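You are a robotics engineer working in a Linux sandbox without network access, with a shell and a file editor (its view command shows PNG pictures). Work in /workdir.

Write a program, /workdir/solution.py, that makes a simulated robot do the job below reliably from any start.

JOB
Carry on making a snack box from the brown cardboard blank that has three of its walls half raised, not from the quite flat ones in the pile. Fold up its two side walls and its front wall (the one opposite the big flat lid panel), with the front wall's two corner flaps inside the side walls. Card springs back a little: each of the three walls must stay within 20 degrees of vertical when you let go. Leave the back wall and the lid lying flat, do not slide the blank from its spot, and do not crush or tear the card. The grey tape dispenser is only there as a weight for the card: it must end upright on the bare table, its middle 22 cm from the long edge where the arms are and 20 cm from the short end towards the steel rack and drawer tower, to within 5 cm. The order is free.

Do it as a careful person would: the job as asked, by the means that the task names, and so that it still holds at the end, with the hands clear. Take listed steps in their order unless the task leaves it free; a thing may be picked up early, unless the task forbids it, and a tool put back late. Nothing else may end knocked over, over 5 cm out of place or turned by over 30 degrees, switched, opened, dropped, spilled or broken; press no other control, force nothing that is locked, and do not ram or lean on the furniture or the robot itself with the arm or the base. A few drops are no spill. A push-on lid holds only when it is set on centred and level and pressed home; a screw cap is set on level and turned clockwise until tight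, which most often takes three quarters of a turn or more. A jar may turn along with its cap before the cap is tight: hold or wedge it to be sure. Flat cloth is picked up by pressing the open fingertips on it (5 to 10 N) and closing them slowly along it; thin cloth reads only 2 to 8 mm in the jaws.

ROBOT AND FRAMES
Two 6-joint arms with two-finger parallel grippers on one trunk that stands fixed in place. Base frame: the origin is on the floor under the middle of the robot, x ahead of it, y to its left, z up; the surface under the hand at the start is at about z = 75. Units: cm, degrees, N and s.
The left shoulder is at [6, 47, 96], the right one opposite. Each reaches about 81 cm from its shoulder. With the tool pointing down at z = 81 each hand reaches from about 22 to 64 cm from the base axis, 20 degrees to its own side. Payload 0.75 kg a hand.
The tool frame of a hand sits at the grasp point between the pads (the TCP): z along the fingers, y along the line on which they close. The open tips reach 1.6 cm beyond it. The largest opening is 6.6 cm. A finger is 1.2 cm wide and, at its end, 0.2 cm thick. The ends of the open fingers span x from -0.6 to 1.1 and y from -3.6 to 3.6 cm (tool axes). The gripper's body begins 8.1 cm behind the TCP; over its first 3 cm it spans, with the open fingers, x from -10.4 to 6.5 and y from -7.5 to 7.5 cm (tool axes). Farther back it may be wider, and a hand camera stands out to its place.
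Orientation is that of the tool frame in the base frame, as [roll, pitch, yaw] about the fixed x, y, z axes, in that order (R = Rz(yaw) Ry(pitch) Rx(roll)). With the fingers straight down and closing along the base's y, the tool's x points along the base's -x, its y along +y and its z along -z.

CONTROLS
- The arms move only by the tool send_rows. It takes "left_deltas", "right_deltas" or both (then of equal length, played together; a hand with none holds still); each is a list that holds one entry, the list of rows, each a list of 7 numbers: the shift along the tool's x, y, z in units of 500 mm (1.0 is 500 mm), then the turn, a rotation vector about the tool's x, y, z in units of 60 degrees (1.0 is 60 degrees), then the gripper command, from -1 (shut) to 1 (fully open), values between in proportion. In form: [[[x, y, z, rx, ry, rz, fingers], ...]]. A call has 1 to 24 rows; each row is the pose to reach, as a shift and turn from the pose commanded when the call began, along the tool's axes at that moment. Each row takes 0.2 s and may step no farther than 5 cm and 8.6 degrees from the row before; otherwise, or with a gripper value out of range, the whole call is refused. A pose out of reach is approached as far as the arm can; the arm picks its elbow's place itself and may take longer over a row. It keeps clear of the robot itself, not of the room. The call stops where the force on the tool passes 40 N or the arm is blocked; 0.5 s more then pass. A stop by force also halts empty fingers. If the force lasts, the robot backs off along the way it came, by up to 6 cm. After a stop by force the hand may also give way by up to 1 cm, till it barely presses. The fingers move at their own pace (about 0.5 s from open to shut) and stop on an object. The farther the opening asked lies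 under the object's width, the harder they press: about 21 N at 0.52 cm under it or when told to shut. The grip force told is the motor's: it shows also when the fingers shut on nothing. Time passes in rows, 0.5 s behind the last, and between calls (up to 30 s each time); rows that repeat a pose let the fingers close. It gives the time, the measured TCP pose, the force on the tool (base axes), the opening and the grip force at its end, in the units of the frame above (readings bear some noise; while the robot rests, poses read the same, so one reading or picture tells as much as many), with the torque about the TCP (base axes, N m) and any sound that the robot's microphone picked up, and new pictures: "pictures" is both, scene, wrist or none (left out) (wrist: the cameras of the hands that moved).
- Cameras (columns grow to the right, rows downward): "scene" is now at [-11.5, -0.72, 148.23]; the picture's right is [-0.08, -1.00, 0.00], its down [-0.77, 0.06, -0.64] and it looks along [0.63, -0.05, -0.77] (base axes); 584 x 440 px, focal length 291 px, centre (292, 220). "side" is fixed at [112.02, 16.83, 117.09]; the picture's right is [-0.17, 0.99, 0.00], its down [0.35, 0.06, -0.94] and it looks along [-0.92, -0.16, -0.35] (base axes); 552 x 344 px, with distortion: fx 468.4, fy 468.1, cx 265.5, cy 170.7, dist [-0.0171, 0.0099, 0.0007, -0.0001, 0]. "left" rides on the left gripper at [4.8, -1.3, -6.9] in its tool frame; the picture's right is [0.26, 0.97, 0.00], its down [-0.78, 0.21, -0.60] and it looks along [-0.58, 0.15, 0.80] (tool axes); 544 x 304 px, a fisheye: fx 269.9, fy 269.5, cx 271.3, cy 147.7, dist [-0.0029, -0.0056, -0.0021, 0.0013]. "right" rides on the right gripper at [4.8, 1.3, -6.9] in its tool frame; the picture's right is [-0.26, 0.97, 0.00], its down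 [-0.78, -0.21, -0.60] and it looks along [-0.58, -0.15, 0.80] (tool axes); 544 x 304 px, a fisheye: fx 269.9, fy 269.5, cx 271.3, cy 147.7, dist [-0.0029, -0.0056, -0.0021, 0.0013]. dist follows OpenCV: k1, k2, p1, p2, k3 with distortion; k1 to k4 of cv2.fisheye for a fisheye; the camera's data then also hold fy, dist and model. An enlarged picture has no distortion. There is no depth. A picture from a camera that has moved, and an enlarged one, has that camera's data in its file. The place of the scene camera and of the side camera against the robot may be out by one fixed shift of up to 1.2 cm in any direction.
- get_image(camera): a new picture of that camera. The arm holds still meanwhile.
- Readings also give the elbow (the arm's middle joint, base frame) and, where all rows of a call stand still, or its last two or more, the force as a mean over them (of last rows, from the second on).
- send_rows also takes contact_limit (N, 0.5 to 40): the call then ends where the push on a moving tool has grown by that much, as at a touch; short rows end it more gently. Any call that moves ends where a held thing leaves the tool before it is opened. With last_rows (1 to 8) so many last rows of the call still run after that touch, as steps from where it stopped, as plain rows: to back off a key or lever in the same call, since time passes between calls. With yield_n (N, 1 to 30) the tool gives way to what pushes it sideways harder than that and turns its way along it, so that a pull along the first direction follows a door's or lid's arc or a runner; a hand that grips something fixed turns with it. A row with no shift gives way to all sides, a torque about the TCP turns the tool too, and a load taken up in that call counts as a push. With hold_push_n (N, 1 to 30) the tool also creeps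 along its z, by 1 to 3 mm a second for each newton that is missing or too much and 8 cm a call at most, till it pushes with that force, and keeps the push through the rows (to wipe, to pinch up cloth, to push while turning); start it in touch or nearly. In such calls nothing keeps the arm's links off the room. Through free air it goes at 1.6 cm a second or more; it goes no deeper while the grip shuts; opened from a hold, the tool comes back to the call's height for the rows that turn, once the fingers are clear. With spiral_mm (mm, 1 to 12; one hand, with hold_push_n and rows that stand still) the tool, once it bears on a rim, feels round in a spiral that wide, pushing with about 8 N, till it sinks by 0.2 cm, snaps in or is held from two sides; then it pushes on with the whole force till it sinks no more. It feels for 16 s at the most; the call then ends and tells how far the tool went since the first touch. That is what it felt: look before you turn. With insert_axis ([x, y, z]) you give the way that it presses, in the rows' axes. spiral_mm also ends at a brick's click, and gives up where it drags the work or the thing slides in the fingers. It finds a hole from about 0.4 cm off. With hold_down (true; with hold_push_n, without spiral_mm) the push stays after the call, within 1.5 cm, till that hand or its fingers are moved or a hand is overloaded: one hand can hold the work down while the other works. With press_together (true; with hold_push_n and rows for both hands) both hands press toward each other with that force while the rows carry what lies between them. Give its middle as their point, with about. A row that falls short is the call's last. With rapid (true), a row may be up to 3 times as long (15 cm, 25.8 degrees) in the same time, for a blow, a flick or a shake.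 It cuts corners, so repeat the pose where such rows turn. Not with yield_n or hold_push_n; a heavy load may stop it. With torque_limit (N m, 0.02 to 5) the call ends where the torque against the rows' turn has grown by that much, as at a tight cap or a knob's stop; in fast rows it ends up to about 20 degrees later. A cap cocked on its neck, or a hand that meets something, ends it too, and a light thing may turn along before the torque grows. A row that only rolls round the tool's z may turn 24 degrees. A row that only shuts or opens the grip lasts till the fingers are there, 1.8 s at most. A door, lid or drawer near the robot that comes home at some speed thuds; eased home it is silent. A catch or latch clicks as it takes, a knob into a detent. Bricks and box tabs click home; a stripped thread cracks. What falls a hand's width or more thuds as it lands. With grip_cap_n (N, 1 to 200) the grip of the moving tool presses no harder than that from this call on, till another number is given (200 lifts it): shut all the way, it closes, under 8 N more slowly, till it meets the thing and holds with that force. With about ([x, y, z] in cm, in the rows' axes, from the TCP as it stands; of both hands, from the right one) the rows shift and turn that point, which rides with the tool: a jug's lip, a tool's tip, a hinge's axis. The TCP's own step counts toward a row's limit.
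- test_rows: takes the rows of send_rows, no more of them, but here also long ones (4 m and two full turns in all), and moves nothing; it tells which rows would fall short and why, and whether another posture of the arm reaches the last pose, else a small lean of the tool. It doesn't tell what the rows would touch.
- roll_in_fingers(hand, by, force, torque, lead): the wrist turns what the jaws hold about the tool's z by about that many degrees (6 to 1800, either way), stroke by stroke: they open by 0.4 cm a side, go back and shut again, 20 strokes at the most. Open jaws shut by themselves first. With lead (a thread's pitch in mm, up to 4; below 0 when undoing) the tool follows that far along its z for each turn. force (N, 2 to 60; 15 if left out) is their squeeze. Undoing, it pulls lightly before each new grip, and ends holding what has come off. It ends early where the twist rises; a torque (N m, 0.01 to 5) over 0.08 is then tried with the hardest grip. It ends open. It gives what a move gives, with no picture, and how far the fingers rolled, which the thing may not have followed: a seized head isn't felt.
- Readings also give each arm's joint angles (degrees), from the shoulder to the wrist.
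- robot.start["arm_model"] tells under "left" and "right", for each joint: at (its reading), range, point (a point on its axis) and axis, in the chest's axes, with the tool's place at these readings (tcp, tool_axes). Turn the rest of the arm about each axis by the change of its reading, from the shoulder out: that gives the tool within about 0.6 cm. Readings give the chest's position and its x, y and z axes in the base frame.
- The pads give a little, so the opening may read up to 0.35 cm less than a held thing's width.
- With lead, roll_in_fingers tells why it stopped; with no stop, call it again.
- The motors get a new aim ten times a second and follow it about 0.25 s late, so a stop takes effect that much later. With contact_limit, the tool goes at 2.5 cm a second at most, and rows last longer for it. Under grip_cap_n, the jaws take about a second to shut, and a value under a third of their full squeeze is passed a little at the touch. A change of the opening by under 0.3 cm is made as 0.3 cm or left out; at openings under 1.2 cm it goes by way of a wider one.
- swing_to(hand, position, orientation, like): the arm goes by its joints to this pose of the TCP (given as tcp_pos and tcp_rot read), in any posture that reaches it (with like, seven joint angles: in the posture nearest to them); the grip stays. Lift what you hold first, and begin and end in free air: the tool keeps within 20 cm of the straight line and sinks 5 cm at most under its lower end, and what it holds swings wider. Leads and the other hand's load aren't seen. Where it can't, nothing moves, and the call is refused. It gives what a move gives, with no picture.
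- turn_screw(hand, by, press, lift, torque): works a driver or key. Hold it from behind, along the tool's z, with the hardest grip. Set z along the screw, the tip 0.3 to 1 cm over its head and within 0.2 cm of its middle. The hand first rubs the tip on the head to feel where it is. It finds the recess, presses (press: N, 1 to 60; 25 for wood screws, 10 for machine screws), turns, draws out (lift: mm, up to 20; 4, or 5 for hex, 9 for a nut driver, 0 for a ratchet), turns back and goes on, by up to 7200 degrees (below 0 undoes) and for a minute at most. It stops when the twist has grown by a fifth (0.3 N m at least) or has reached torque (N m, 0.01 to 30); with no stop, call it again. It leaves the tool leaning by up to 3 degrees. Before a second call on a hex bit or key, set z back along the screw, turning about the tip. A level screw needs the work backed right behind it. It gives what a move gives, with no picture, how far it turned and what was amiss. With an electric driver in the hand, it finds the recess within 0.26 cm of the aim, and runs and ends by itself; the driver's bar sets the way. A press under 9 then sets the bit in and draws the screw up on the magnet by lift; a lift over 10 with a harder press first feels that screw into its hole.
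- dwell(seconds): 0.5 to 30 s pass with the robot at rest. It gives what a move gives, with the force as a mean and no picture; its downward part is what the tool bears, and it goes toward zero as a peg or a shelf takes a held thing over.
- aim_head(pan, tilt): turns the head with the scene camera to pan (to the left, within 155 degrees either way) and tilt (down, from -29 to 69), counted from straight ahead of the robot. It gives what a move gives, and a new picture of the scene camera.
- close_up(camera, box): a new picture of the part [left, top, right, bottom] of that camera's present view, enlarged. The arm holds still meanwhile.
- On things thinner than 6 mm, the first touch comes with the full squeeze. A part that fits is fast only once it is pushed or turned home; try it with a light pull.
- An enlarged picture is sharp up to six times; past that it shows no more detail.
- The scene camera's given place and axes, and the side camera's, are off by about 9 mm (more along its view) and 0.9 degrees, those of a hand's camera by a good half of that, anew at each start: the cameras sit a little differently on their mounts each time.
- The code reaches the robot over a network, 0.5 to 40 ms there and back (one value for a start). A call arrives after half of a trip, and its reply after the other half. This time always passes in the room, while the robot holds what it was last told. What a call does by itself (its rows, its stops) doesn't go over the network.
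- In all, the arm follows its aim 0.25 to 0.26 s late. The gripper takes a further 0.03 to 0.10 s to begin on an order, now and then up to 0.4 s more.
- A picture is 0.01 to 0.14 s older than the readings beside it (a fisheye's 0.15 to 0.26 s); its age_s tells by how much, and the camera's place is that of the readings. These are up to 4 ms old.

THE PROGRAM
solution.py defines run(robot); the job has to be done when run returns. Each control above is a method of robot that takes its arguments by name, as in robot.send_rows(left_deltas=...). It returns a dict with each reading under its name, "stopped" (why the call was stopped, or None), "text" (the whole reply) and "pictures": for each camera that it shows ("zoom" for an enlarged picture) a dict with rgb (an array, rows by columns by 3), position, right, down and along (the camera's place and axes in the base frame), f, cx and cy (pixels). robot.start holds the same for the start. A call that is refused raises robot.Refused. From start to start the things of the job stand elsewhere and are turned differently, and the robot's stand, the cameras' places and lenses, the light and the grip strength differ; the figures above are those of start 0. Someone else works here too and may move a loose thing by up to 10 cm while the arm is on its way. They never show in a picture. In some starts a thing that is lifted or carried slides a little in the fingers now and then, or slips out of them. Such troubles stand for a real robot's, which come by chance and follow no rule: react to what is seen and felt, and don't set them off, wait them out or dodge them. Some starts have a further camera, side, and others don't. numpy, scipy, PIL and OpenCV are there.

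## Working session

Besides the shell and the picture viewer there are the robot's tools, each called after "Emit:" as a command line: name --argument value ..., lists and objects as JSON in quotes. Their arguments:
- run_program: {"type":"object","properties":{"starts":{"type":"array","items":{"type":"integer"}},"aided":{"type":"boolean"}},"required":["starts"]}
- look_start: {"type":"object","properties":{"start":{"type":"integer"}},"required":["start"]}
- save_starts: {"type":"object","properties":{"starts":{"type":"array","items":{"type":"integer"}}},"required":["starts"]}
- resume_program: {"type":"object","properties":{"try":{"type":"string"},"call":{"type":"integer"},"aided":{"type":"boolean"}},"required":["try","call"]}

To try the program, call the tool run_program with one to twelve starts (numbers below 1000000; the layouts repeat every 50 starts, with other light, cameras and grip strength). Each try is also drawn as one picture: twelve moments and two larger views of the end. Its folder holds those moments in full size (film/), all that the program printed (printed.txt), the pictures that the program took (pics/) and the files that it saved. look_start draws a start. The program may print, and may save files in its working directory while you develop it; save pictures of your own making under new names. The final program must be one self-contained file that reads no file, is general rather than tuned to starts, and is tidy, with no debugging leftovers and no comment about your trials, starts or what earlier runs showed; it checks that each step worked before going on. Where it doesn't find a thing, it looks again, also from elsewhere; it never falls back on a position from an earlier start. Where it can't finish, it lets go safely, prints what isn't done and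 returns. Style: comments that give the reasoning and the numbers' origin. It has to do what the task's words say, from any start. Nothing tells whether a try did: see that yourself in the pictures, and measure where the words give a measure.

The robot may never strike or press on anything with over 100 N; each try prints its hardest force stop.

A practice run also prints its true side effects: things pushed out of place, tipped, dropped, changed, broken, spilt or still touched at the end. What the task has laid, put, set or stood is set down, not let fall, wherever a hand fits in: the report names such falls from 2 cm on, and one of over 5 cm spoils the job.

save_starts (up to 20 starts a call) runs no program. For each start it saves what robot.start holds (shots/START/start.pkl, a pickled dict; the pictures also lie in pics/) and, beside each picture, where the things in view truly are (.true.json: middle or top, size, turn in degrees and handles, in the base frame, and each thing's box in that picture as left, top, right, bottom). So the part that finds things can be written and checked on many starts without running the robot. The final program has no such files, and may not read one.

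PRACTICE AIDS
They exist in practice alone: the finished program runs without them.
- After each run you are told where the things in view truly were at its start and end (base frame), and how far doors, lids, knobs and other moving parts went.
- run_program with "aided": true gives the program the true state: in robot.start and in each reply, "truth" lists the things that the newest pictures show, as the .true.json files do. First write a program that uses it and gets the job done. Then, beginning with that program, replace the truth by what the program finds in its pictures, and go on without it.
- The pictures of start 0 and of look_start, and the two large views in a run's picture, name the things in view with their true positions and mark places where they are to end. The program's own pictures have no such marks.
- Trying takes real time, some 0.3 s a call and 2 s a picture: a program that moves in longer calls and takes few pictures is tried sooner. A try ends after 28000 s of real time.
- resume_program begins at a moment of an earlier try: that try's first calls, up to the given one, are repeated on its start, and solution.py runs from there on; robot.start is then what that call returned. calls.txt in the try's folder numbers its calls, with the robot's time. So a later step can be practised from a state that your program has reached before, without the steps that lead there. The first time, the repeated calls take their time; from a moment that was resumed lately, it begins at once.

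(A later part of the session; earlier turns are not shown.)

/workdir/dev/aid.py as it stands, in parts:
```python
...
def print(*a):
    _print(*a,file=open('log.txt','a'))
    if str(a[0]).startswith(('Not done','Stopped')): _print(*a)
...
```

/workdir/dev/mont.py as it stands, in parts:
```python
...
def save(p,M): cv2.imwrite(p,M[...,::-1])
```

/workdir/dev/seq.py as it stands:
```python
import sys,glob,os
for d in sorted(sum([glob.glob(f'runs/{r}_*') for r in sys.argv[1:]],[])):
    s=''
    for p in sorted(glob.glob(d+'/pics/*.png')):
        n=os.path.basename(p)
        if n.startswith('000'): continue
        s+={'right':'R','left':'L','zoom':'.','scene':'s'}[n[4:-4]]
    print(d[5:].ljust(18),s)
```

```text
truly, at the start (base frame, cm): left wall middle [53.0, 4.9, 77.7], turned to 54.9 degrees (shut 90.0, open 0.0); right wall middle [53.0, -14.9, 77.7], turned to 54.9 degrees (shut 90.0, open 0.0); front wall middle [45.0, -5.0, 77.9], turned to 55.0 degrees (shut 90.0, open 0.0); tape dispenser middle [59.0, -5.0, 78.7], turned 0.0 degrees; packing table's front top [43.0, 7.0, 75.0], turned -90.0 degrees; front left corner flap middle [47.4, 2.8, 79.6], turned to 90.0 degrees (shut 90.0, open 0.0); front left locking tongue middle [49.5, 5.5, 78.6], turned to -0.0 degrees (shut 25.0, open 0.0); front right corner flap middle [47.4, -12.8, 79.6], turned to 90.0 degrees (shut 90.0, open 0.0); front right locking tongue middle [49.5, -15.5, 78.6], turned to -0.0 degrees (shut 25.0, open 0.0); back left locking tongue middle [56.5, 5.5, 78.6], turned to -0.0 degrees (shut 25.0, open 0.0); kitchen scale tare button middle [55.7, 19.5, 76.9], slid to -0.0 (shut 0.0, open 0.2); back right locking tongue middle [56.5, -15.5, 78.6], turned to -0.0 degrees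 (shut 25.0, open 0.0); half-folded box middle [53.0, -5.0, 75.0], turned 180.0 degrees; back left corner flap middle [62.3, 5.5, 75.1], turned to 0.1 degrees (shut 90.0, open 0.0); back wall middle [62.5, -5.0, 75.0], turned to 0.0 degrees (shut 90.0, open 0.0); back right corner flap middle [62.3, -15.5, 75.1], turned to 0.1 degrees (shut 90.0, open 0.0)
truly, at the end (base frame, cm): left wall middle [53.0, 3.5, 78.3], turned to 81.3 degrees (shut 90.0, open 0.0); right wall middle [53.0, -13.6, 78.3], turned to 80.4 degrees (shut 90.0, open 0.0); front wall middle [46.4, -5.0, 78.5], turned to 80.8 degrees (shut 90.0, open 0.0); tape dispenser middle [49.6, 20.7, 78.6], turned 89.0 degrees; packing table's front top [43.0, 7.0, 75.0], turned -90.0 degrees; front right locking tongue middle [49.5, -13.8, 79.4], turned to -0.0 degrees (shut 25.0, open 0.0); front right corner flap middle [49.3, -12.9, 79.0], turned to 90.0 degrees (shut 90.0, open 0.0); kitchen scale tare button middle [55.7, 19.5, 76.9], slid to -0.0 (shut 0.0, open 0.2); back right locking tongue middle [56.5, -13.8, 79.4], turned to -0.0 degrees (shut 25.0, open 0.0)
truly, parts that move: left wall turns from 90 (shut) to 0 (open) degrees: 54.9 at the start, 54.9 to 90.2 on the way, 81.3 at the end; right wall turns from 90 (shut) to 0 (open) degrees: 54.9 at the start, 54.9 to 89.5 on the way, 80.4 at the end; front wall turns from 90 (shut) to 0 (open) degrees: 55 at the start, 55 to 89.5 on the way, 80.8 at the end; front left corner flap turns from 90 (shut) to 0 (open) degrees: 90 at the start, 90 to 90 on the way, 90 at the end; front left locking tongue turns from 25 (shut) to 0 (open) degrees: -0 at the start, -0 to -0 on the way, -0 at the end; front right corner flap turns from 90 (shut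) to 0 (open) degrees: 90 at the start, 90 to 90 on the way, 90 at the end; front right locking tongue turns from 25 (shut) to 0 (open) degrees: -0 at the start, -0 to -0 on the way, -0 at the end; back left locking tongue turns from 25 (shut) to 0 (open) degrees: -0 at the start, -0 to -0 on the way, -0 at the end
Done.

start 200149: the program ran to its end; ended at 195 s after 106 calls; force stops 0; side effects: none; picture: runs/031_start200149/film.png
truly, at the start (base frame, cm): left wall middle [48.0, -5.1, 77.7], turned to 54.9 degrees (shut 90.0, open 0.0); right wall middle [48.0, -24.9, 77.7], turned to 54.9 degrees (shut 90.0, open 0.0); front wall middle [40.0, -15.0, 77.9], turned to 55.0 degrees (shut 90.0, open 0.0); tape dispenser middle [54.0, -15.0, 78.7], turned 0.0 degrees; packing table's front top [38.0, -3.0, 75.0], turned -90.0 degrees; front left locking tongue middle [44.5, -4.5, 78.6], turned to -0.0 degrees (shut 25.0, open 0.0); front left corner flap middle [42.4, -7.2, 79.6], turned to 90.0 degrees (shut 90.0, open 0.0); back left locking tongue middle [51.5, -4.5, 78.6], turned to -0.0 degrees (shut 25.0, open 0.0); front right locking tongue middle [44.5, -25.5, 78.6], turned to -0.0 degrees (shut 25.0, open 0.0); front right corner flap middle [42.4, -22.8, 79.6], turned to 90.0 degrees (shut 90.0, open 0.0); back right locking tongue middle [51.5, -25.5, 78.6], turned to -0.0 degrees (shut 25.0, open 0.0); kitchen scale tare button middle [55.4, 15.0, 76.9], slid to -0.0 (shut 0.0, open 0.2); back left corner flap middle [57.3, -4.5, 75.1], turned to 0.1 degrees (shut 90.0, open 0.0); back right corner flap middle [57.3, -25.5, 75.1], turned to 0.1 degrees (shut 90.0, open 0.0); half-folded box middle [48.0, -15.0,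 75.0], turned -180.0 degrees; back wall middle [57.5, -15.0, 75.0], turned to 0.0 degrees (shut 90.0, open 0.0)
truly, at the end (base frame, cm): left wall middle [48.0, -6.5, 78.3], turned to 80.7 degrees (shut 90.0, open 0.0); right wall middle [48.0, -23.5, 78.3], turned to 80.7 degrees (shut 90.0, open 0.0); front wall middle [41.5, -15.0, 78.5], turned to 81.9 degrees (shut 90.0, open 0.0); tape dispenser middle [45.0, 10.9, 78.6], turned 88.0 degrees; packing table's front top [38.0, -3.0, 75.0], turned -90.0 degrees; front right locking tongue middle [44.5, -23.7, 79.4], turned to -0.0 degrees (shut 25.0, open 0.0); front right corner flap middle [44.4, -22.8, 78.9], turned to 90.0 degrees (shut 90.0, open 0.0); back right locking tongue middle [51.5, -23.7, 79.4], turned to -0.0 degrees (shut 25.0, open 0.0); half-folded box middle [48.0, -15.0, 75.1], turned 180.0 degrees; back right corner flap middle [57.3, -25.5, 75.1], turned to 0.0 degrees (shut 90.0, open 0.0); front left corner flap middle [44.4, -7.2, 78.9], turned to 90.0 degrees (shut 90.0, open 0.0); front left locking tongue middle [44.5, -6.3, 79.4], turned to -0.0 degrees (shut 25.0, open 0.0); kitchen scale tare button middle [55.4, 15.0, 76.9], slid to -0.0 (shut 0.0, open 0.2); back left locking tongue middle [51.5, -6.3, 79.4], turned to -0.0 degrees (shut 25.0, open 0.0); back wall middle [57.5, -15.0, 75.1], turned to -0.0 degrees (shut 90.0, open 0.0)
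truly, parts that move: left wall turns from 90 (shut) to 0 (open) degrees: 54.9 at the start, 54.8 to 89.9 on the way, 80.7 at the end; right wall turns from 90 (shut) to 0 (open) degrees: 54.9 at the start, 54.9 to 90.1 on the way, 80.7 at the end; front wall turns from 90 (shut) to 0 (open) degrees: 55 at the start, 55 to 90.3 on the way, 81.9 at the end; front left locking tongue turns from 25 (shut) to 0 (open) degrees: -0 at the start, -0 to -0 on the way, -0 at the end; front left corner flap turns from 90 (shut) to 0 (open) degrees: 90 at the start, 90 to 90 on the way, 90 at the end; back left locking tongue turns from 25 (shut) to 0 (open) degrees: -0 at the start, -0 to -0 on the way, -0 at the end; front right locking tongue turns from 25 (shut) to 0 (open) degrees: -0 at the start, -0 to -0 on the way, -0 at the end; front right corner flap turns from 90 (shut) to 0 (open) degrees: 90 at the start, 90 to 90 on the way, 90 at the end
Done.

start 748605: the program ran to its end; ended at 217 s after 119 calls; force stops 0; side effects: none; picture: runs/031_start748605/film.png
truly, at the start (base frame, cm): left wall middle [48.0, -5.1, 77.7], turned to 55.2 degrees (shut 90.0, open 0.0); right wall middle [48.0, -24.9, 77.7], turned to 54.9 degrees (shut 90.0, open 0.0); front wall middle [40.0, -15.0, 77.9], turned to 55.2 degrees (shut 90.0, open 0.0); tape dispenser middle [54.0, -15.0, 78.7], turned 0.0 degrees; packing table's front top [38.0, -3.0, 75.0], turned -90.0 degrees; front right corner flap middle [42.4, -22.8, 79.6], turned to 90.0 degrees (shut 90.0, open 0.0); front right locking tongue middle [44.5, -25.5, 78.6], turned to -0.0 degrees (shut 25.0, open 0.0); back right locking tongue middle [51.5, -25.5, 78.6], turned to -0.0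 degrees (shut 25.0, open 0.0); front left corner flap middle [42.4, -7.2, 79.6], turned to 90.0 degrees (shut 90.0, open 0.0); half-folded box middle [48.0, -15.0, 75.0], turned 180.0 degrees; front left locking tongue middle [44.5, -4.5, 78.7], turned to -0.0 degrees (shut 25.0, open 0.0); back right corner flap middle [57.3, -25.5, 75.3], turned to 4.8 degrees (shut 90.0, open 0.0); kitchen scale tare button middle [40.5, 9.5, 76.9], slid to -0.0 (shut 0.0, open 0.2); back left locking tongue middle [51.5, -4.5, 78.7], turned to -0.0 degrees (shut 25.0, open 0.0); back wall middle [57.5, -15.0, 75.0], turned to 0.0 degrees (shut 90.0, open 0.0); kitchen scale middle [49.1, 15.0, 75.9], turned -90.0 degrees
truly, at the end (base frame, cm): left wall middle [48.0, -6.5, 78.3], turned to 81.7 degrees (shut 90.0, open 0.0); right wall middle [48.0, -23.5, 78.3], turned to 80.9 degrees (shut 90.0, open 0.0); front wall middle [41.5, -15.0, 78.5], turned to 81.6 degrees (shut 90.0, open 0.0); tape dispenser middle [44.2, 7.5, 78.6], turned 166.0 degrees; packing table's front top [38.0, -3.0, 75.0], turned -90.0 degrees; front right locking tongue middle [44.5, -23.7, 79.4], turned to -0.0 degrees (shut 25.0, open 0.0); front right corner flap middle [44.4, -22.8, 78.9], turned to 90.0 degrees (shut 90.0, open 0.0); kitchen scale tare button middle [40.1, 15.1, 76.9], slid to -0.0 (shut 0.0, open 0.2); back right locking tongue middle [51.5, -23.7, 79.4], turned to -0.0 degrees (shut 25.0, open 0.0); kitchen scale middle [49.8, 18.1, 75.9], turned -105.0 degrees; half-folded box middle [48.0, -15.0, 75.1], turned 180.0 degrees; back right corner flap middle [57.3, -25.5, 75.2], turned to 4.1 degrees (shut 90.0, open 0.0); front left corner flap middle [44.4, -7.3, 78.9],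 turned to 92.0 degrees (shut 90.0, open 0.0); front left locking tongue middle [44.5, -6.4, 79.4], turned to -0.0 degrees (shut 25.0, open 0.0)
truly, parts that move: left wall turns from 90 (shut) to 0 (open) degrees: 55.2 at the start, 55.1 to 90.9 on the way, 81.7 at the end; right wall turns from 90 (shut) to 0 (open) degrees: 54.9 at the start, 54.9 to 90.1 on the way, 80.9 at the end; front wall turns from 90 (shut) to 0 (open) degrees: 55.2 at the start, 55.2 to 89.9 on the way, 81.6 at the end; front right corner flap turns from 90 (shut) to 0 (open) degrees: 90 at the start, 90 to 90 on the way, 90 at the end; front right locking tongue turns from 25 (shut) to 0 (open) degrees: -0 at the start, -0 to -0 on the way, -0 at the end; back right locking tongue turns from 25 (shut) to 0 (open) degrees: -0 at the start, -0 to -0 on the way, -0 at the end; front left corner flap turns from 90 (shut) to 0 (open) degrees: 90 at the start, 90 to 92.1 on the way, 92 at the end; front left locking tongue turns from 25 (shut) to 0 (open) degrees: -0 at the start, -0 to -0 on the way, -0 at the end
Done.

start 769250: the program ran to its end; ended at 210 s after 113 calls; force stops 0; side effects: none; picture: runs/031_start769250/film.png
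truly, at the start (base frame, cm): left wall middle [48.0, 4.9, 77.7], turned to 55.2 degrees (shut 90.0, open 0.0); right wall middle [48.0, -14.9, 77.7], turned to 54.9 degrees (shut 90.0, open 0.0); front wall middle [40.0, -5.0, 77.9], turned to 55.2 degrees (shut 90.0, open 0.0); tape dispenser middle [54.0, -5.0, 78.7], turned 0.0 degrees; packing table's front top [38.0, 7.0, 75.0], turned -90.0 degrees; front right corner flap middle [42.4, -12.8, 79.6], turned to 90.0 degrees (shut 90.0, open 0.0); front right locking tongue middle [44.5, -15.5, 78.6], turned to -0.0 degrees (shut 25.0, open 0.0); back right locking tongue middle [51.5, -15.5, 78.6], turned to -0.0 degrees (shut 25.0, open 0.0); front left corner flap middle [42.4, 2.8, 79.6], turned to 90.0 degrees (shut 90.0, open 0.0); front left locking tongue middle [44.5, 5.5, 78.7], turned to -0.0 degrees (shut 25.0, open 0.0); half-folded box middle [48.0, -5.0, 75.0], turned 180.0 degrees; back right corner flap middle [57.3, -15.5, 75.3], turned to 4.7 degrees (shut 90.0, open 0.0); kitchen scale tare button middle [46.6, 19.5, 76.9], slid to -0.0 (shut 0.0, open 0.2); back left locking tongue middle [51.5, 5.5, 78.7], turned to -0.0 degrees (shut 25.0, open 0.0); back wall middle [57.5, -5.0, 75.0], turned to 0.0 degrees (shut 90.0, open 0.0); right lid skirt middle [66.7, -15.5, 75.1], turned to 0.0 degrees (shut 90.0, open 0.0)
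truly, at the end (base frame, cm): left wall middle [48.0, 3.6, 78.3], turned to 80.0 degrees (shut 90.0, open 0.0); right wall middle [48.0, -13.6, 78.3], turned to 79.4 degrees (shut 90.0, open 0.0); front wall middle [41.5, -5.0, 78.5], turned to 81.0 degrees (shut 90.0, open 0.0); tape dispenser middle [42.8, 20.5, 78.6], turned 96.0 degrees; packing table's front top [38.0, 7.0, 75.0], turned -90.0 degrees; kitchen scale tare button middle [49.0, 19.0, 76.9], slid to -0.0 (shut 0.0, open 0.2); front right locking tongue middle [44.5, -13.8, 79.4], turned to -0.0 degrees (shut 25.0, open 0.0); front right corner flap middle [44.3, -12.8, 79.0], turned to 90.0 degrees (shut 90.0, open 0.0); kitchen scale middle [57.0, 25.3, 75.9], turned -84.0 degrees; back right locking tongue middle [51.5, -13.8, 79.4], turned to -0.0 degrees (shut 25.0, open 0.0); front left locking tongue middle [44.5, 3.8, 79.4], turned to -0.0 degrees (shut 25.0, open 0.0); front left corner flap middle [44.3, 2.8, 79.0], turned to 90.0 degrees (shut 90.0, open 0.0); back right corner flap middle [57.3, -15.5, 75.2], turned to 3.9 degrees (shut 90.0, open 0.0)
truly, parts that move: left wall turns from 90 (shut) to 0 (open) degrees: 55.2 at the start, 55.1 to 89.2 on the way, 80 at the end; right wall turns from 90 (shut) to 0 (open) degrees: 54.9 at the start, 54.8 to 88.8 on the way, 79.4 at the end; front wall turns from 90 (shut) to 0 (open) degrees: 55.2 at the start, 55.2 to 89.7 on the way, 81 at the end; front right corner flap turns from 90 (shut) to 0 (open) degrees: 90 at the start, 90 to 90 on the way, 90 at the end; front right locking tongue turns from 25 (shut) to 0 (open) degrees: -0 at the start, -0 to -0 on the way, -0 at the end; back right locking tongue turns from 25 (shut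) to 0 (open) degrees: -0 at the start, -0 to -0 on the way, -0 at the end; front left corner flap turns from 90 (shut) to 0 (open) degrees: 90 at the start, 90 to 90 on the way, 90 at the end; front left locking tongue turns from 25 (shut) to 0 (open) degrees: -0 at the start, -0 to -0 on the way, -0 at the end
Done.

start 894165: the program ran to its end; ended at 244 s after 137 calls; force stops 0; side effects: none; picture: runs/031_start894165/film.png
truly, at the start (base frame, cm): left wall middle [48.0, -5.1, 77.7], turned to 55.0 degrees (shut 90.0, open 0.0); right wall middle [48.0, -24.9, 77.7], turned to 54.6 degrees (shut 90.0, open 0.0); front wall middle [40.0, -15.0, 77.9], turned to 54.8 degrees (shut 90.0, open 0.0); tape dispenser middle [54.0, -15.0, 78.7], turned 0.0 degrees; packing table's front top [38.0, -3.0, 75.0], turned -90.0 degrees; front right corner flap middle [42.4, -22.8, 79.6], turned to 90.0 degrees (shut 90.0, open 0.0); front right locking tongue middle [44.5, -25.6, 78.6], turned to -0.0 degrees (shut 25.0, open 0.0); back right locking tongue middle [51.5, -25.6, 78.6], turned to -0.0 degrees (shut 25.0, open 0.0); back right corner flap middle [57.3, -25.5, 75.3], turned to 4.7 degrees (shut 90.0, open 0.0); half-folded box middle [48.0, -15.0, 75.0], turned 180.0 degrees; front left corner flap middle [42.4, -7.2, 79.6], turned to 90.0 degrees (shut 90.0, open 0.0); front left locking tongue middle [44.5, -4.5, 78.7], turned to -0.0 degrees (shut 25.0, open 0.0); kitchen scale tare button middle [45.3, 9.5, 76.9], slid to -0.0 (shut 0.0, open 0.2); back wall middle [57.5, -15.0, 75.0], turned to 0.0 degrees (shut 90.0, open 0.0); back left locking tongue middle [51.5, -4.5, 78.7], turned to -0.0 degrees (shut 25.0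, open 0.0); right lid skirt middle [66.7, -25.5, 75.1], turned to 0.0 degrees (shut 90.0, open 0.0)
truly, at the end (base frame, cm): left wall middle [48.0, -6.5, 78.3], turned to 82.0 degrees (shut 90.0, open 0.0); right wall middle [48.0, -23.6, 78.3], turned to 79.0 degrees (shut 90.0, open 0.0); front wall middle [41.5, -15.0, 78.5], turned to 81.5 degrees (shut 90.0, open 0.0); tape dispenser middle [42.4, 10.4, 78.6], turned 99.0 degrees; packing table's front top [38.0, -3.0, 75.0], turned -90.0 degrees; front right locking tongue middle [44.5, -23.8, 79.4], turned to -0.0 degrees (shut 25.0, open 0.0); front right corner flap middle [44.4, -22.8, 78.9], turned to 90.0 degrees (shut 90.0, open 0.0); back right locking tongue middle [51.5, -23.8, 79.4], turned to -0.0 degrees (shut 25.0, open 0.0); half-folded box middle [48.0, -15.0, 75.0], turned 180.0 degrees; back right corner flap middle [57.3, -25.5, 75.2], turned to 4.0 degrees (shut 90.0, open 0.0); front left corner flap middle [44.4, -7.3, 78.9], turned to 93.5 degrees (shut 90.0, open 0.0); kitchen scale tare button middle [48.7, 8.8, 76.9], slid to -0.0 (shut 0.0, open 0.2); kitchen scale middle [56.4, 15.5, 75.9], turned -82.0 degrees; back left locking tongue middle [51.5, -6.4, 79.4], turned to -0.0 degrees (shut 25.0, open 0.0); back wall middle [57.5, -15.0, 75.1], turned to -0.0 degrees (shut 90.0, open 0.0)
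truly, parts that move: left wall turns from 90 (shut) to 0 (open) degrees: 55 at the start, 54.9 to 91 on the way, 82 at the end; right wall turns from 90 (shut) to 0 (open) degrees: 54.6 at the start, 54.6 to 88.3 on the way, 79 at the end; front wall turns from 90 (shut) to 0 (open) degrees: 54.8 at the start, 54.8 to 90.2 on the way, 81.5 at the end; front right corner flap turns from 90 (shut) to 0 (open) degrees: 90 at the start, 90 to 90 on the way, 90 at the end; front right locking tongue turns from 25 (shut) to 0 (open) degrees: -0 at the start, -0 to -0 on the way, -0 at the end; back right locking tongue turns from 25 (shut) to 0 (open) degrees: -0 at the start, -0 to -0 on the way, -0 at the end; back right corner flap turns from 90 (shut) to 0 (open) degrees: 4.7 at the start, 4 to 4.7 on the way, 4 at the end; front left corner flap turns from 90 (shut) to 0 (open) degrees: 90 at the start, 90 to 93.6 on the way, 93.5 at the end
Done.

start 411428: the program ran to its end; ended at 213 s after 120 calls; force stops 0; side effects: none; picture: runs/031_start411428/film.png
truly, at the start (base frame, cm): left wall middle [48.0, -0.1, 77.7], turned to 55.0 degrees (shut 90.0, open 0.0); right wall middle [48.0, -19.9, 77.7], turned to 54.7 degrees (shut 90.0, open 0.0); front wall middle [40.0, -10.0, 77.9], turned to 54.7 degrees (shut 90.0, open 0.0); tape dispenser middle [54.0, -10.0, 78.7], turned 0.0 degrees; packing table's front top [38.0, 2.0, 75.0], turned -90.0 degrees; front right locking tongue middle [44.5, -20.5, 78.6], turned to -0.0 degrees (shut 25.0, open 0.0); front left corner flap middle [42.4, -2.2, 79.6], turned to 90.0 degrees (shut 90.0, open 0.0); front right corner flap middle [42.4, -17.8, 79.6], turned to 90.0 degrees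 (shut 90.0, open 0.0); front left locking tongue middle [44.5, 0.5, 78.7], turned to -0.0 degrees (shut 25.0, open 0.0); back right locking tongue middle [51.5, -20.5, 78.6], turned to -0.0 degrees (shut 25.0, open 0.0); kitchen scale tare button middle [45.2, 14.5, 76.9], slid to -0.0 (shut 0.0, open 0.2); back left locking tongue middle [51.5, 0.5, 78.7], turned to -0.0 degrees (shut 25.0, open 0.0); back right corner flap middle [57.3, -20.5, 75.3], turned to 5.3 degrees (shut 90.0, open 0.0); kitchen scale middle [53.8, 20.0, 75.9], turned -90.0 degrees; half-folded box middle [48.0, -10.0, 75.0], turned -180.0 degrees; back left corner flap middle [57.3, 0.5, 75.2], turned to 3.3 degrees (shut 90.0, open 0.0)
truly, at the end (base frame, cm): left wall middle [48.0, -1.4, 78.3], turned to 79.1 degrees (shut 90.0, open 0.0); right wall middle [48.0, -18.5, 78.3], turned to 81.6 degrees (shut 90.0, open 0.0); front wall middle [41.6, -10.0, 78.5], turned to 83.0 degrees (shut 90.0, open 0.0); tape dispenser middle [42.0, 15.3, 78.6], turned 96.0 degrees; packing table's front top [38.0, 2.0, 75.0], turned -90.0 degrees; front right locking tongue middle [44.5, -18.6, 79.4], turned to -0.0 degrees (shut 25.0, open 0.0); front right corner flap middle [44.5, -17.8, 78.9], turned to 91.3 degrees (shut 90.0, open 0.0); back right locking tongue middle [51.5, -18.6, 79.4], turned to -0.0 degrees (shut 25.0, open 0.0); kitchen scale tare button middle [48.3, 14.1, 76.9], slid to -0.0 (shut 0.0, open 0.2); kitchen scale middle [56.1, 20.6, 75.9], turned -83.0 degrees; back right corner flap middle [57.3, -20.5, 75.3], turned to 4.4 degrees (shut 90.0, open 0.0); half-folded box middle [48.0, -10.0, 75.0], turned 180.0 degrees; front left corner flap middle [44.5, -2.2, 78.9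], turned to 90.0 degrees (shut 90.0, open 0.0); front left locking tongue middle [44.5, -1.2, 79.4], turned to -0.0 degrees (shut 25.0, open 0.0)
truly, parts that move: left wall turns from 90 (shut) to 0 (open) degrees: 55 at the start, 54.9 to 87.9 on the way, 79.1 at the end; right wall turns from 90 (shut) to 0 (open) degrees: 54.7 at the start, 54.6 to 90 on the way, 81.6 at the end; front wall turns from 90 (shut) to 0 (open) degrees: 54.7 at the start, 54.7 to 90.8 on the way, 83 at the end; front right locking tongue turns from 25 (shut) to 0 (open) degrees: -0 at the start, -0 to -0 on the way, -0 at the end; front left corner flap turns from 90 (shut) to 0 (open) degrees: 90 at the start, 90 to 90 on the way, 90 at the end; front right corner flap turns from 90 (shut) to 0 (open) degrees: 90 at the start, 90 to 91.4 on the way, 91.3 at the end; front left locking tongue turns from 25 (shut) to 0 (open) degrees: -0 at the start, -0 to -0 on the way, -0 at the end; back right locking tongue turns from 25 (shut) to 0 (open) degrees: -0 at the start, -0 to -0 on the way, -0 at the end
Done.
```

```bash
cd /workdir && python3 dev/seq.py 031; cmp solution.py /tmp/final_v1.py && echo "final build in place"; grep -il "slip\|left the tool\|thud" runs/031_*/calls.txt runs/031_*/printed.txt
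```

```text
031_start168271    s......R....R....L........L..RR....LL....LL......
031_start200149    s......R....R....L........RR....LL......
031_start233503    s......R....R....L........RR....LL......
031_start375259    s......R....R....L........RR....LL......
031_start411428    s......R....R....L........L..RR....LL......
031_start703733    s......R....R....L........RR....LL......
031_start748605    s......R....R....L........L..RR....LL......
031_start769250    s......R....R....L........L..RR....LL......
031_start770343    s......R....R....L........RR....LL....LL......
031_start790095    s......R....R....L........L..RR....LL....LL......
031_start857434    s......R....R....L........RR....LL......
031_start894165    s......R....R....L........L..L..RR....LL......
final build in place
```

View /workdir/runs/031_start748605/film.png

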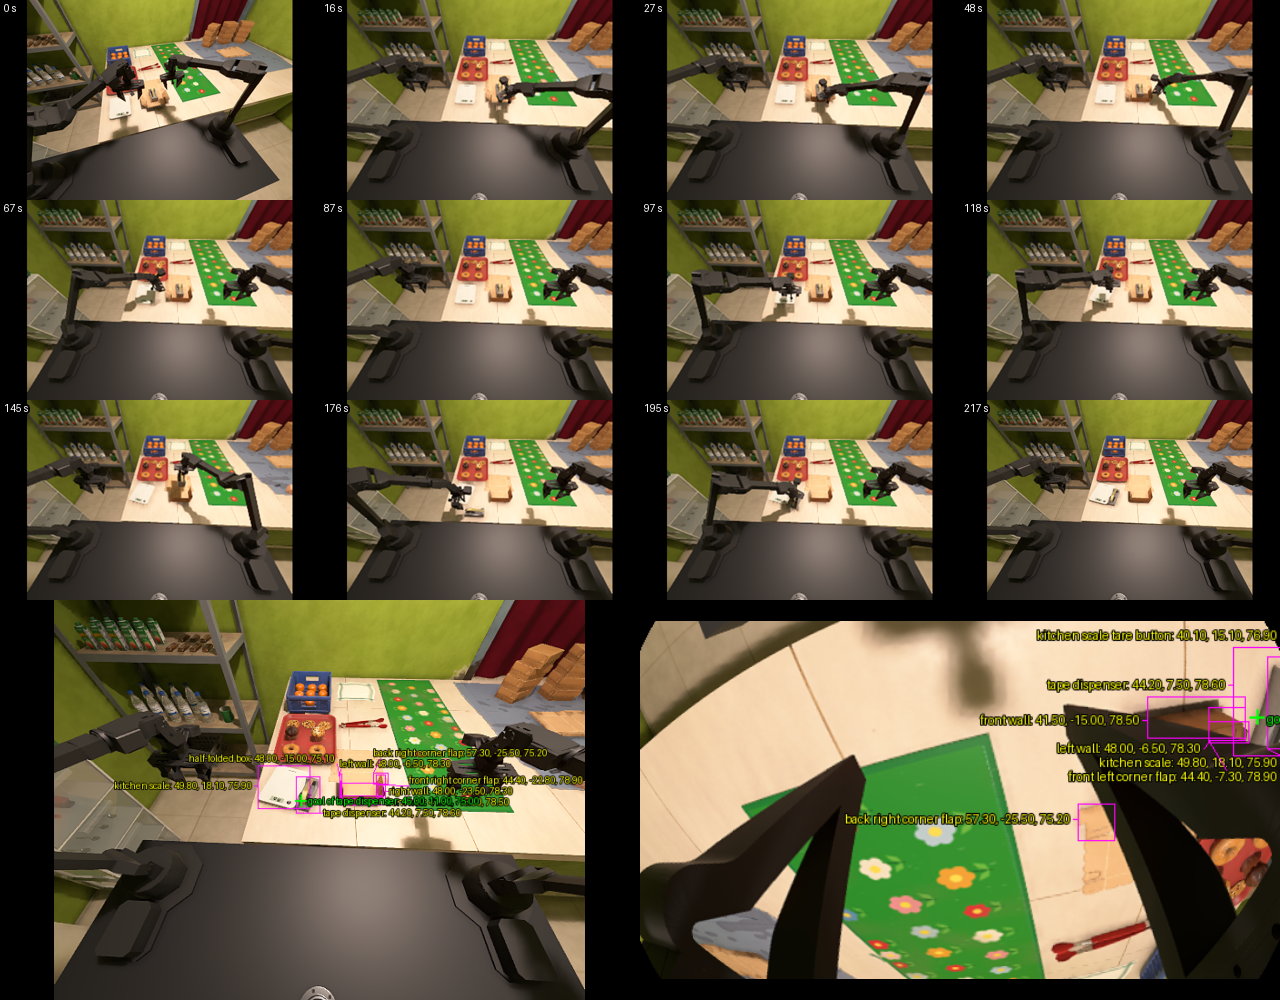

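View /workdir/runs/031_start894165/film.png

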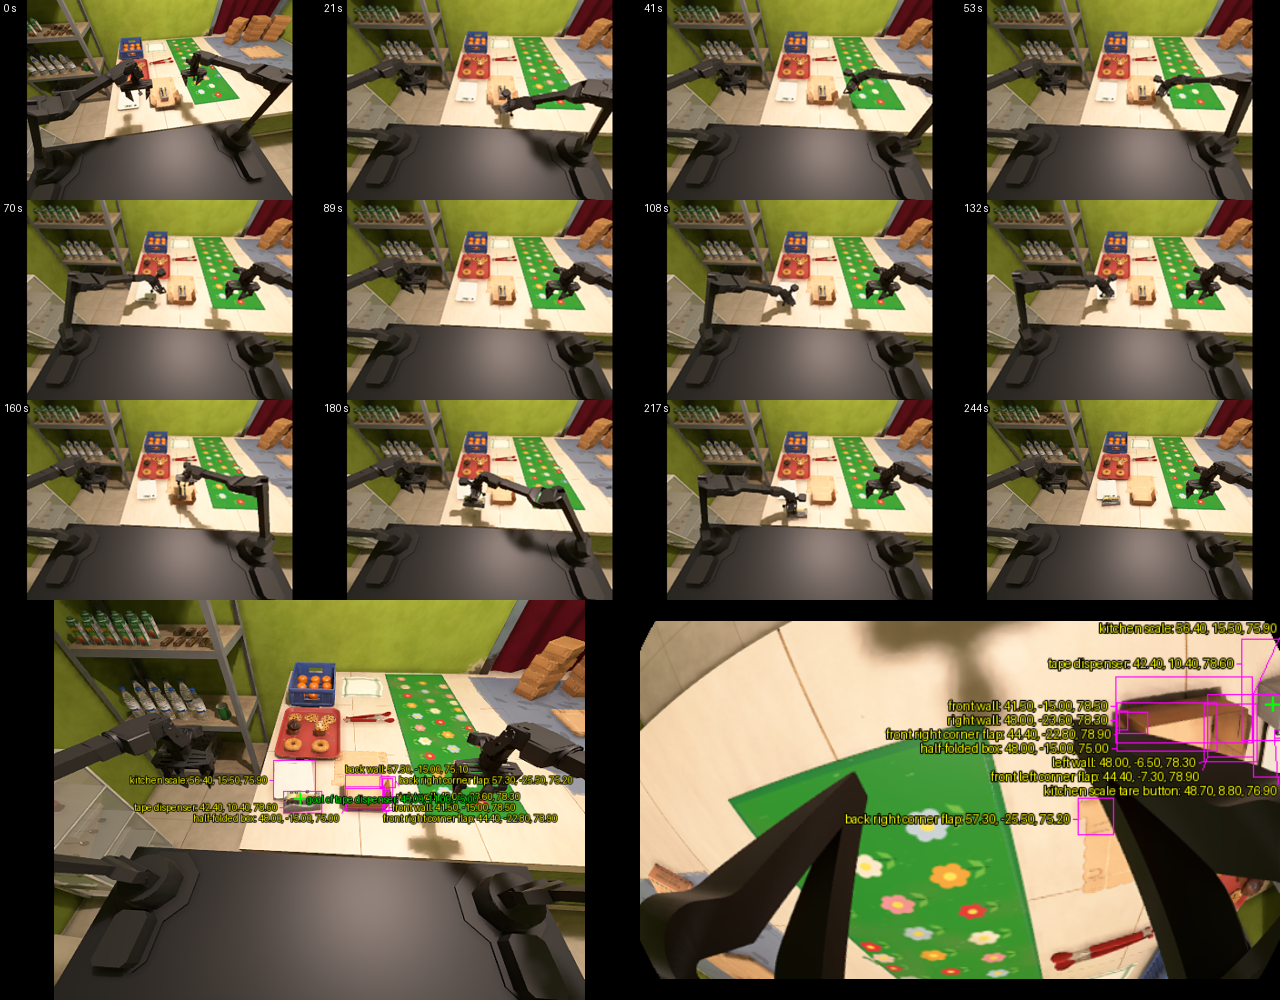

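```bash
cd /workdir && cat dev/seq.py; ls runs/031_start770343/pics | grep png | tr '\n' ' '; echo; cat runs/031_start770343/calls.txt | sed -n 78,112p | cut -c1-150
```

```text
import sys,glob,os
for d in sorted(sum([glob.glob(f'runs/{r}_*') for r in sys.argv[1:]],[])):
    s=''
    for p in sorted(glob.glob(d+'/pics/*.png')):
        n=os.path.basename(p)
        if n.startswith('000'): continue
        s+={'right':'R','left':'L','zoom':'.','scene':'s'}[n[4:-4]]
    print(d[5:].ljust(18),s)
000_left.png 000_right.png 000_scene.png 000_side.png 003_scene.png 004_zoom.png 005_zoom.png 006_zoom.png 007_zoom.png 009_zoom.png 010_zoom.png 013_right.png 024_zoom.png 025_zoom.png 026_zoom.png 027_zoom.png 030_right.png 041_zoom.png 042_zoom.png 043_zoom.png 044_zoom.png 047_left.png 058_zoom.png 059_zoom.png 060_zoom.png 061_zoom.png 062_zoom.png 063_zoom.png 064_zoom.png 066_zoom.png 069_right.png 073_right.png 091_zoom.png 092_zoom.png 093_zoom.png 094_zoom.png 097_left.png 100_left.png 104_zoom.png 105_zoom.png 106_zoom.png 107_zoom.png 110_left.png 113_left.png 133_zoom.png 134_zoom.png 135_zoom.png 136_zoom.png 137_zoom.png 138_zoom.png 
78 156.4 s send_rows
79 156.5 s get_image
80 159.7 s send_rows
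81 163.4 s send_rows
82 163.5 s close_up
83 164.0 s close_up
84 164.2 s close_up
85 164.7 s close_up
86 170.4 s send_rows
87 170.4 s get_image
88 173.8 s send_rows
89 176.0 s send_rows
90 176.0 s get_image
91 179.4 s send_rows
92 180.5 s send_rows
93 181.7 s send_rows
94 182.8 s send_rows
95 184.0 s send_rows
96 185.9 s send_rows
97 187.5 s send_rows
98 192.9 s send_rows
99 194.2 s send_rows
100 196.2 s send_rows
101 198.2 s send_rows
102 199.9 s send_rows
103 201.9 s send_rows
104 203.8 s send_rows
105 205.4 s send_rows
106 209.2 s send_rows
107 209.2 s close_up
108 209.7 s close_up
109 209.9 s close_up
110 210.2 s close_up
111 210.5 s close_up
112 211.3 s close_up
```

```bash
cd /workdir && cat > /tmp/twice.py <<'EOF'
import glob, os
from PIL import Image, ImageDraw
rows=[]
for s in (595837,697230,924252,168271,770343,790095):
    d=[x for x in sorted(glob.glob(f'runs/0*_start{s}')) if x[5:8] in ('027','028','029','031')][0]
    ps=sorted(p for p in glob.glob(d+'/pics/*.png') if not os.path.basename(p).startswith('000'))
    L=[i for i,p in enumerate(ps) if p.endswith('left.png')][-4:]
    # scene close-up of the dispenser before, the two hand looks, the close-up after, the retry's two looks
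    pick=[ps[L[0]-4],ps[L[0]],ps[L[1]],ps[L[1]+1],ps[L[2]],ps[L[3]]]
    print(s,[os.path.basename(p) for p in pick],'calls between close look and next scene look:',int(os.path.basename(ps[L[1]+1])[:3])-int(os.path.basename(ps[L[1]])[:3])-1)
    row=Image.new('RGB',(6*300,175))
    for k,p in enumerate(pick):
        im=Image.open(p).convert('RGB'); im.thumbnail((298,173)); row.paste(im,(k*300,0))
    ImageDraw.Draw(row).text((2,2),str(s),fill=(255,0,0))
    rows.append(row)
out=Image.new('RGB',(1800,175*len(rows)))
for k,r in enumerate(rows): out.paste(r,(0,175*k))
out.save('/tmp/twice.png')
EOF
python3 /tmp/twice.py
```

```text
595837 ['097_zoom.png', '102_left.png', '106_left.png', '110_zoom.png', '115_left.png', '119_left.png'] calls between close look and next scene look: 3
697230 ['094_zoom.png', '100_left.png', '103_left.png', '107_zoom.png', '113_left.png', '116_left.png'] calls between close look and next scene look: 3
924252 ['128_zoom.png', '134_left.png', '138_left.png', '141_zoom.png', '147_left.png', '150_left.png'] calls between close look and next scene look: 2
168271 ['109_zoom.png', '114_left.png', '117_left.png', '119_zoom.png', '125_left.png', '128_left.png'] calls between close look and next scene look: 1
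770343 ['091_zoom.png', '097_left.png', '100_left.png', '104_zoom.png', '110_left.png', '113_left.png'] calls between close look and next scene look: 3
790095 ['111_zoom.png', '116_left.png', '120_left.png', '123_zoom.png', '129_left.png', '133_left.png'] calls between close look and next scene look: 2
```

View /tmp/twice.png

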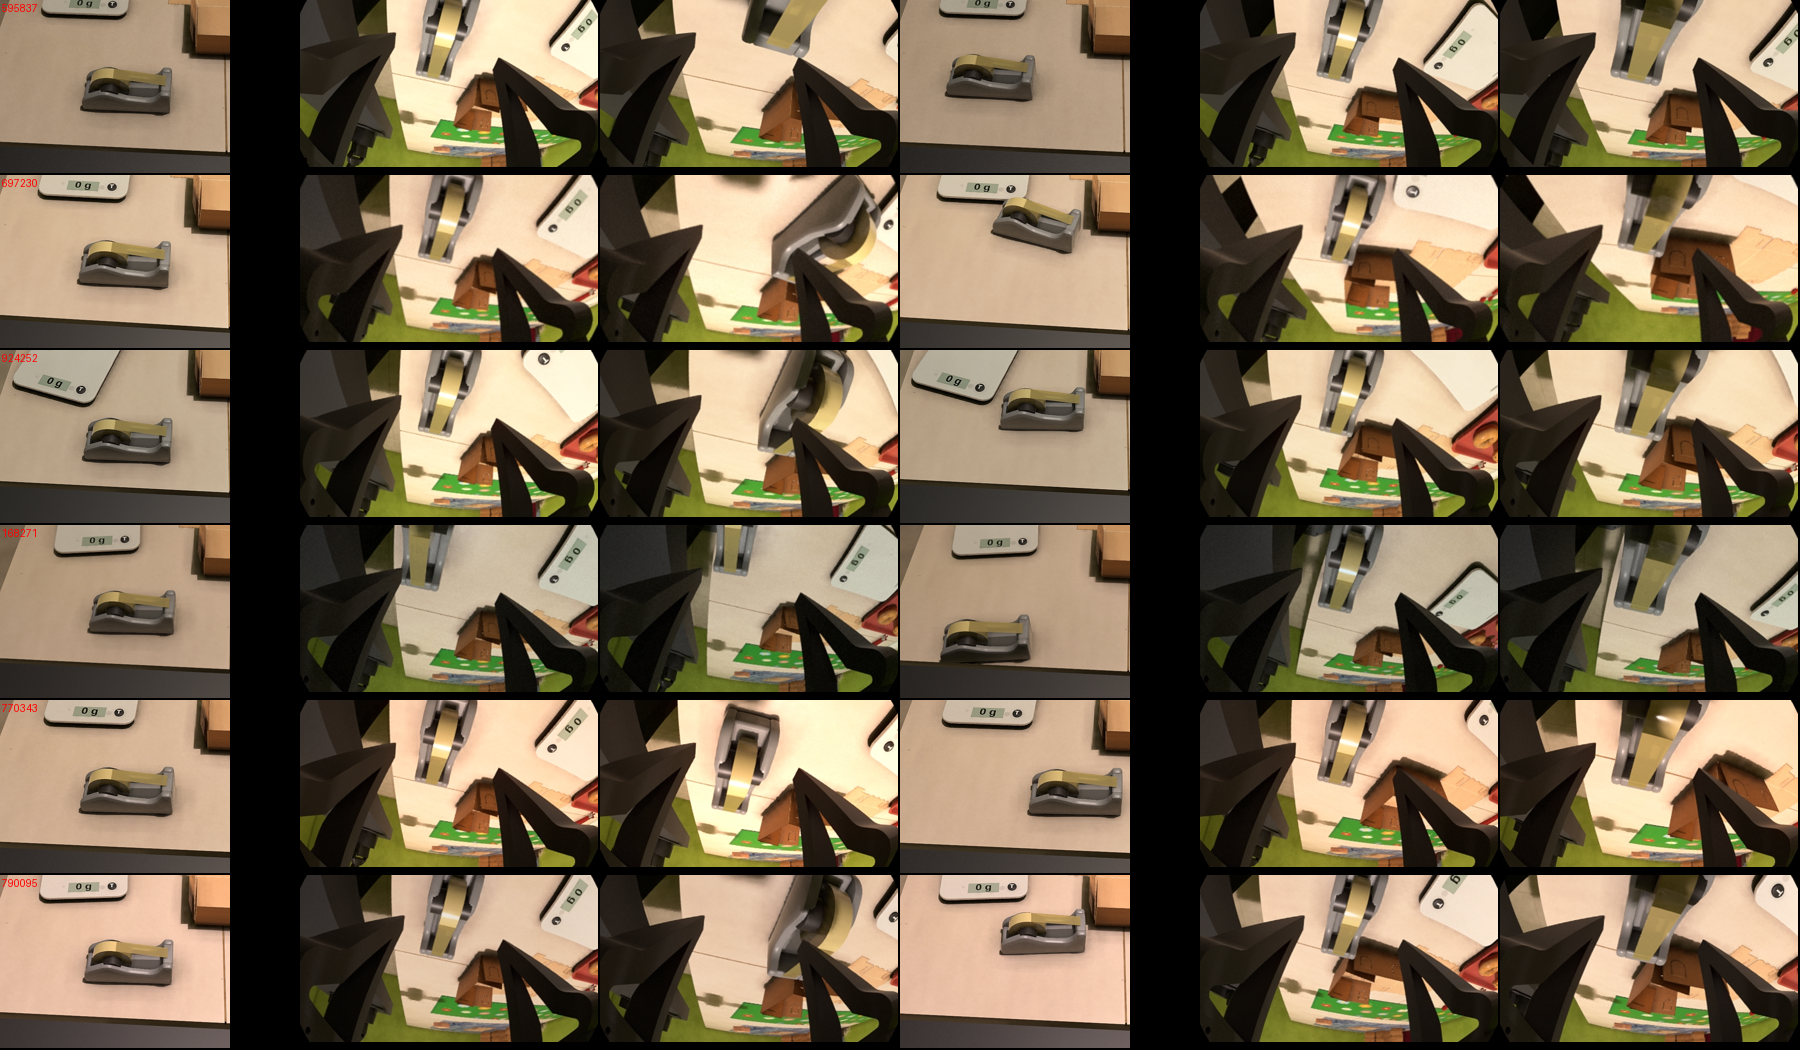

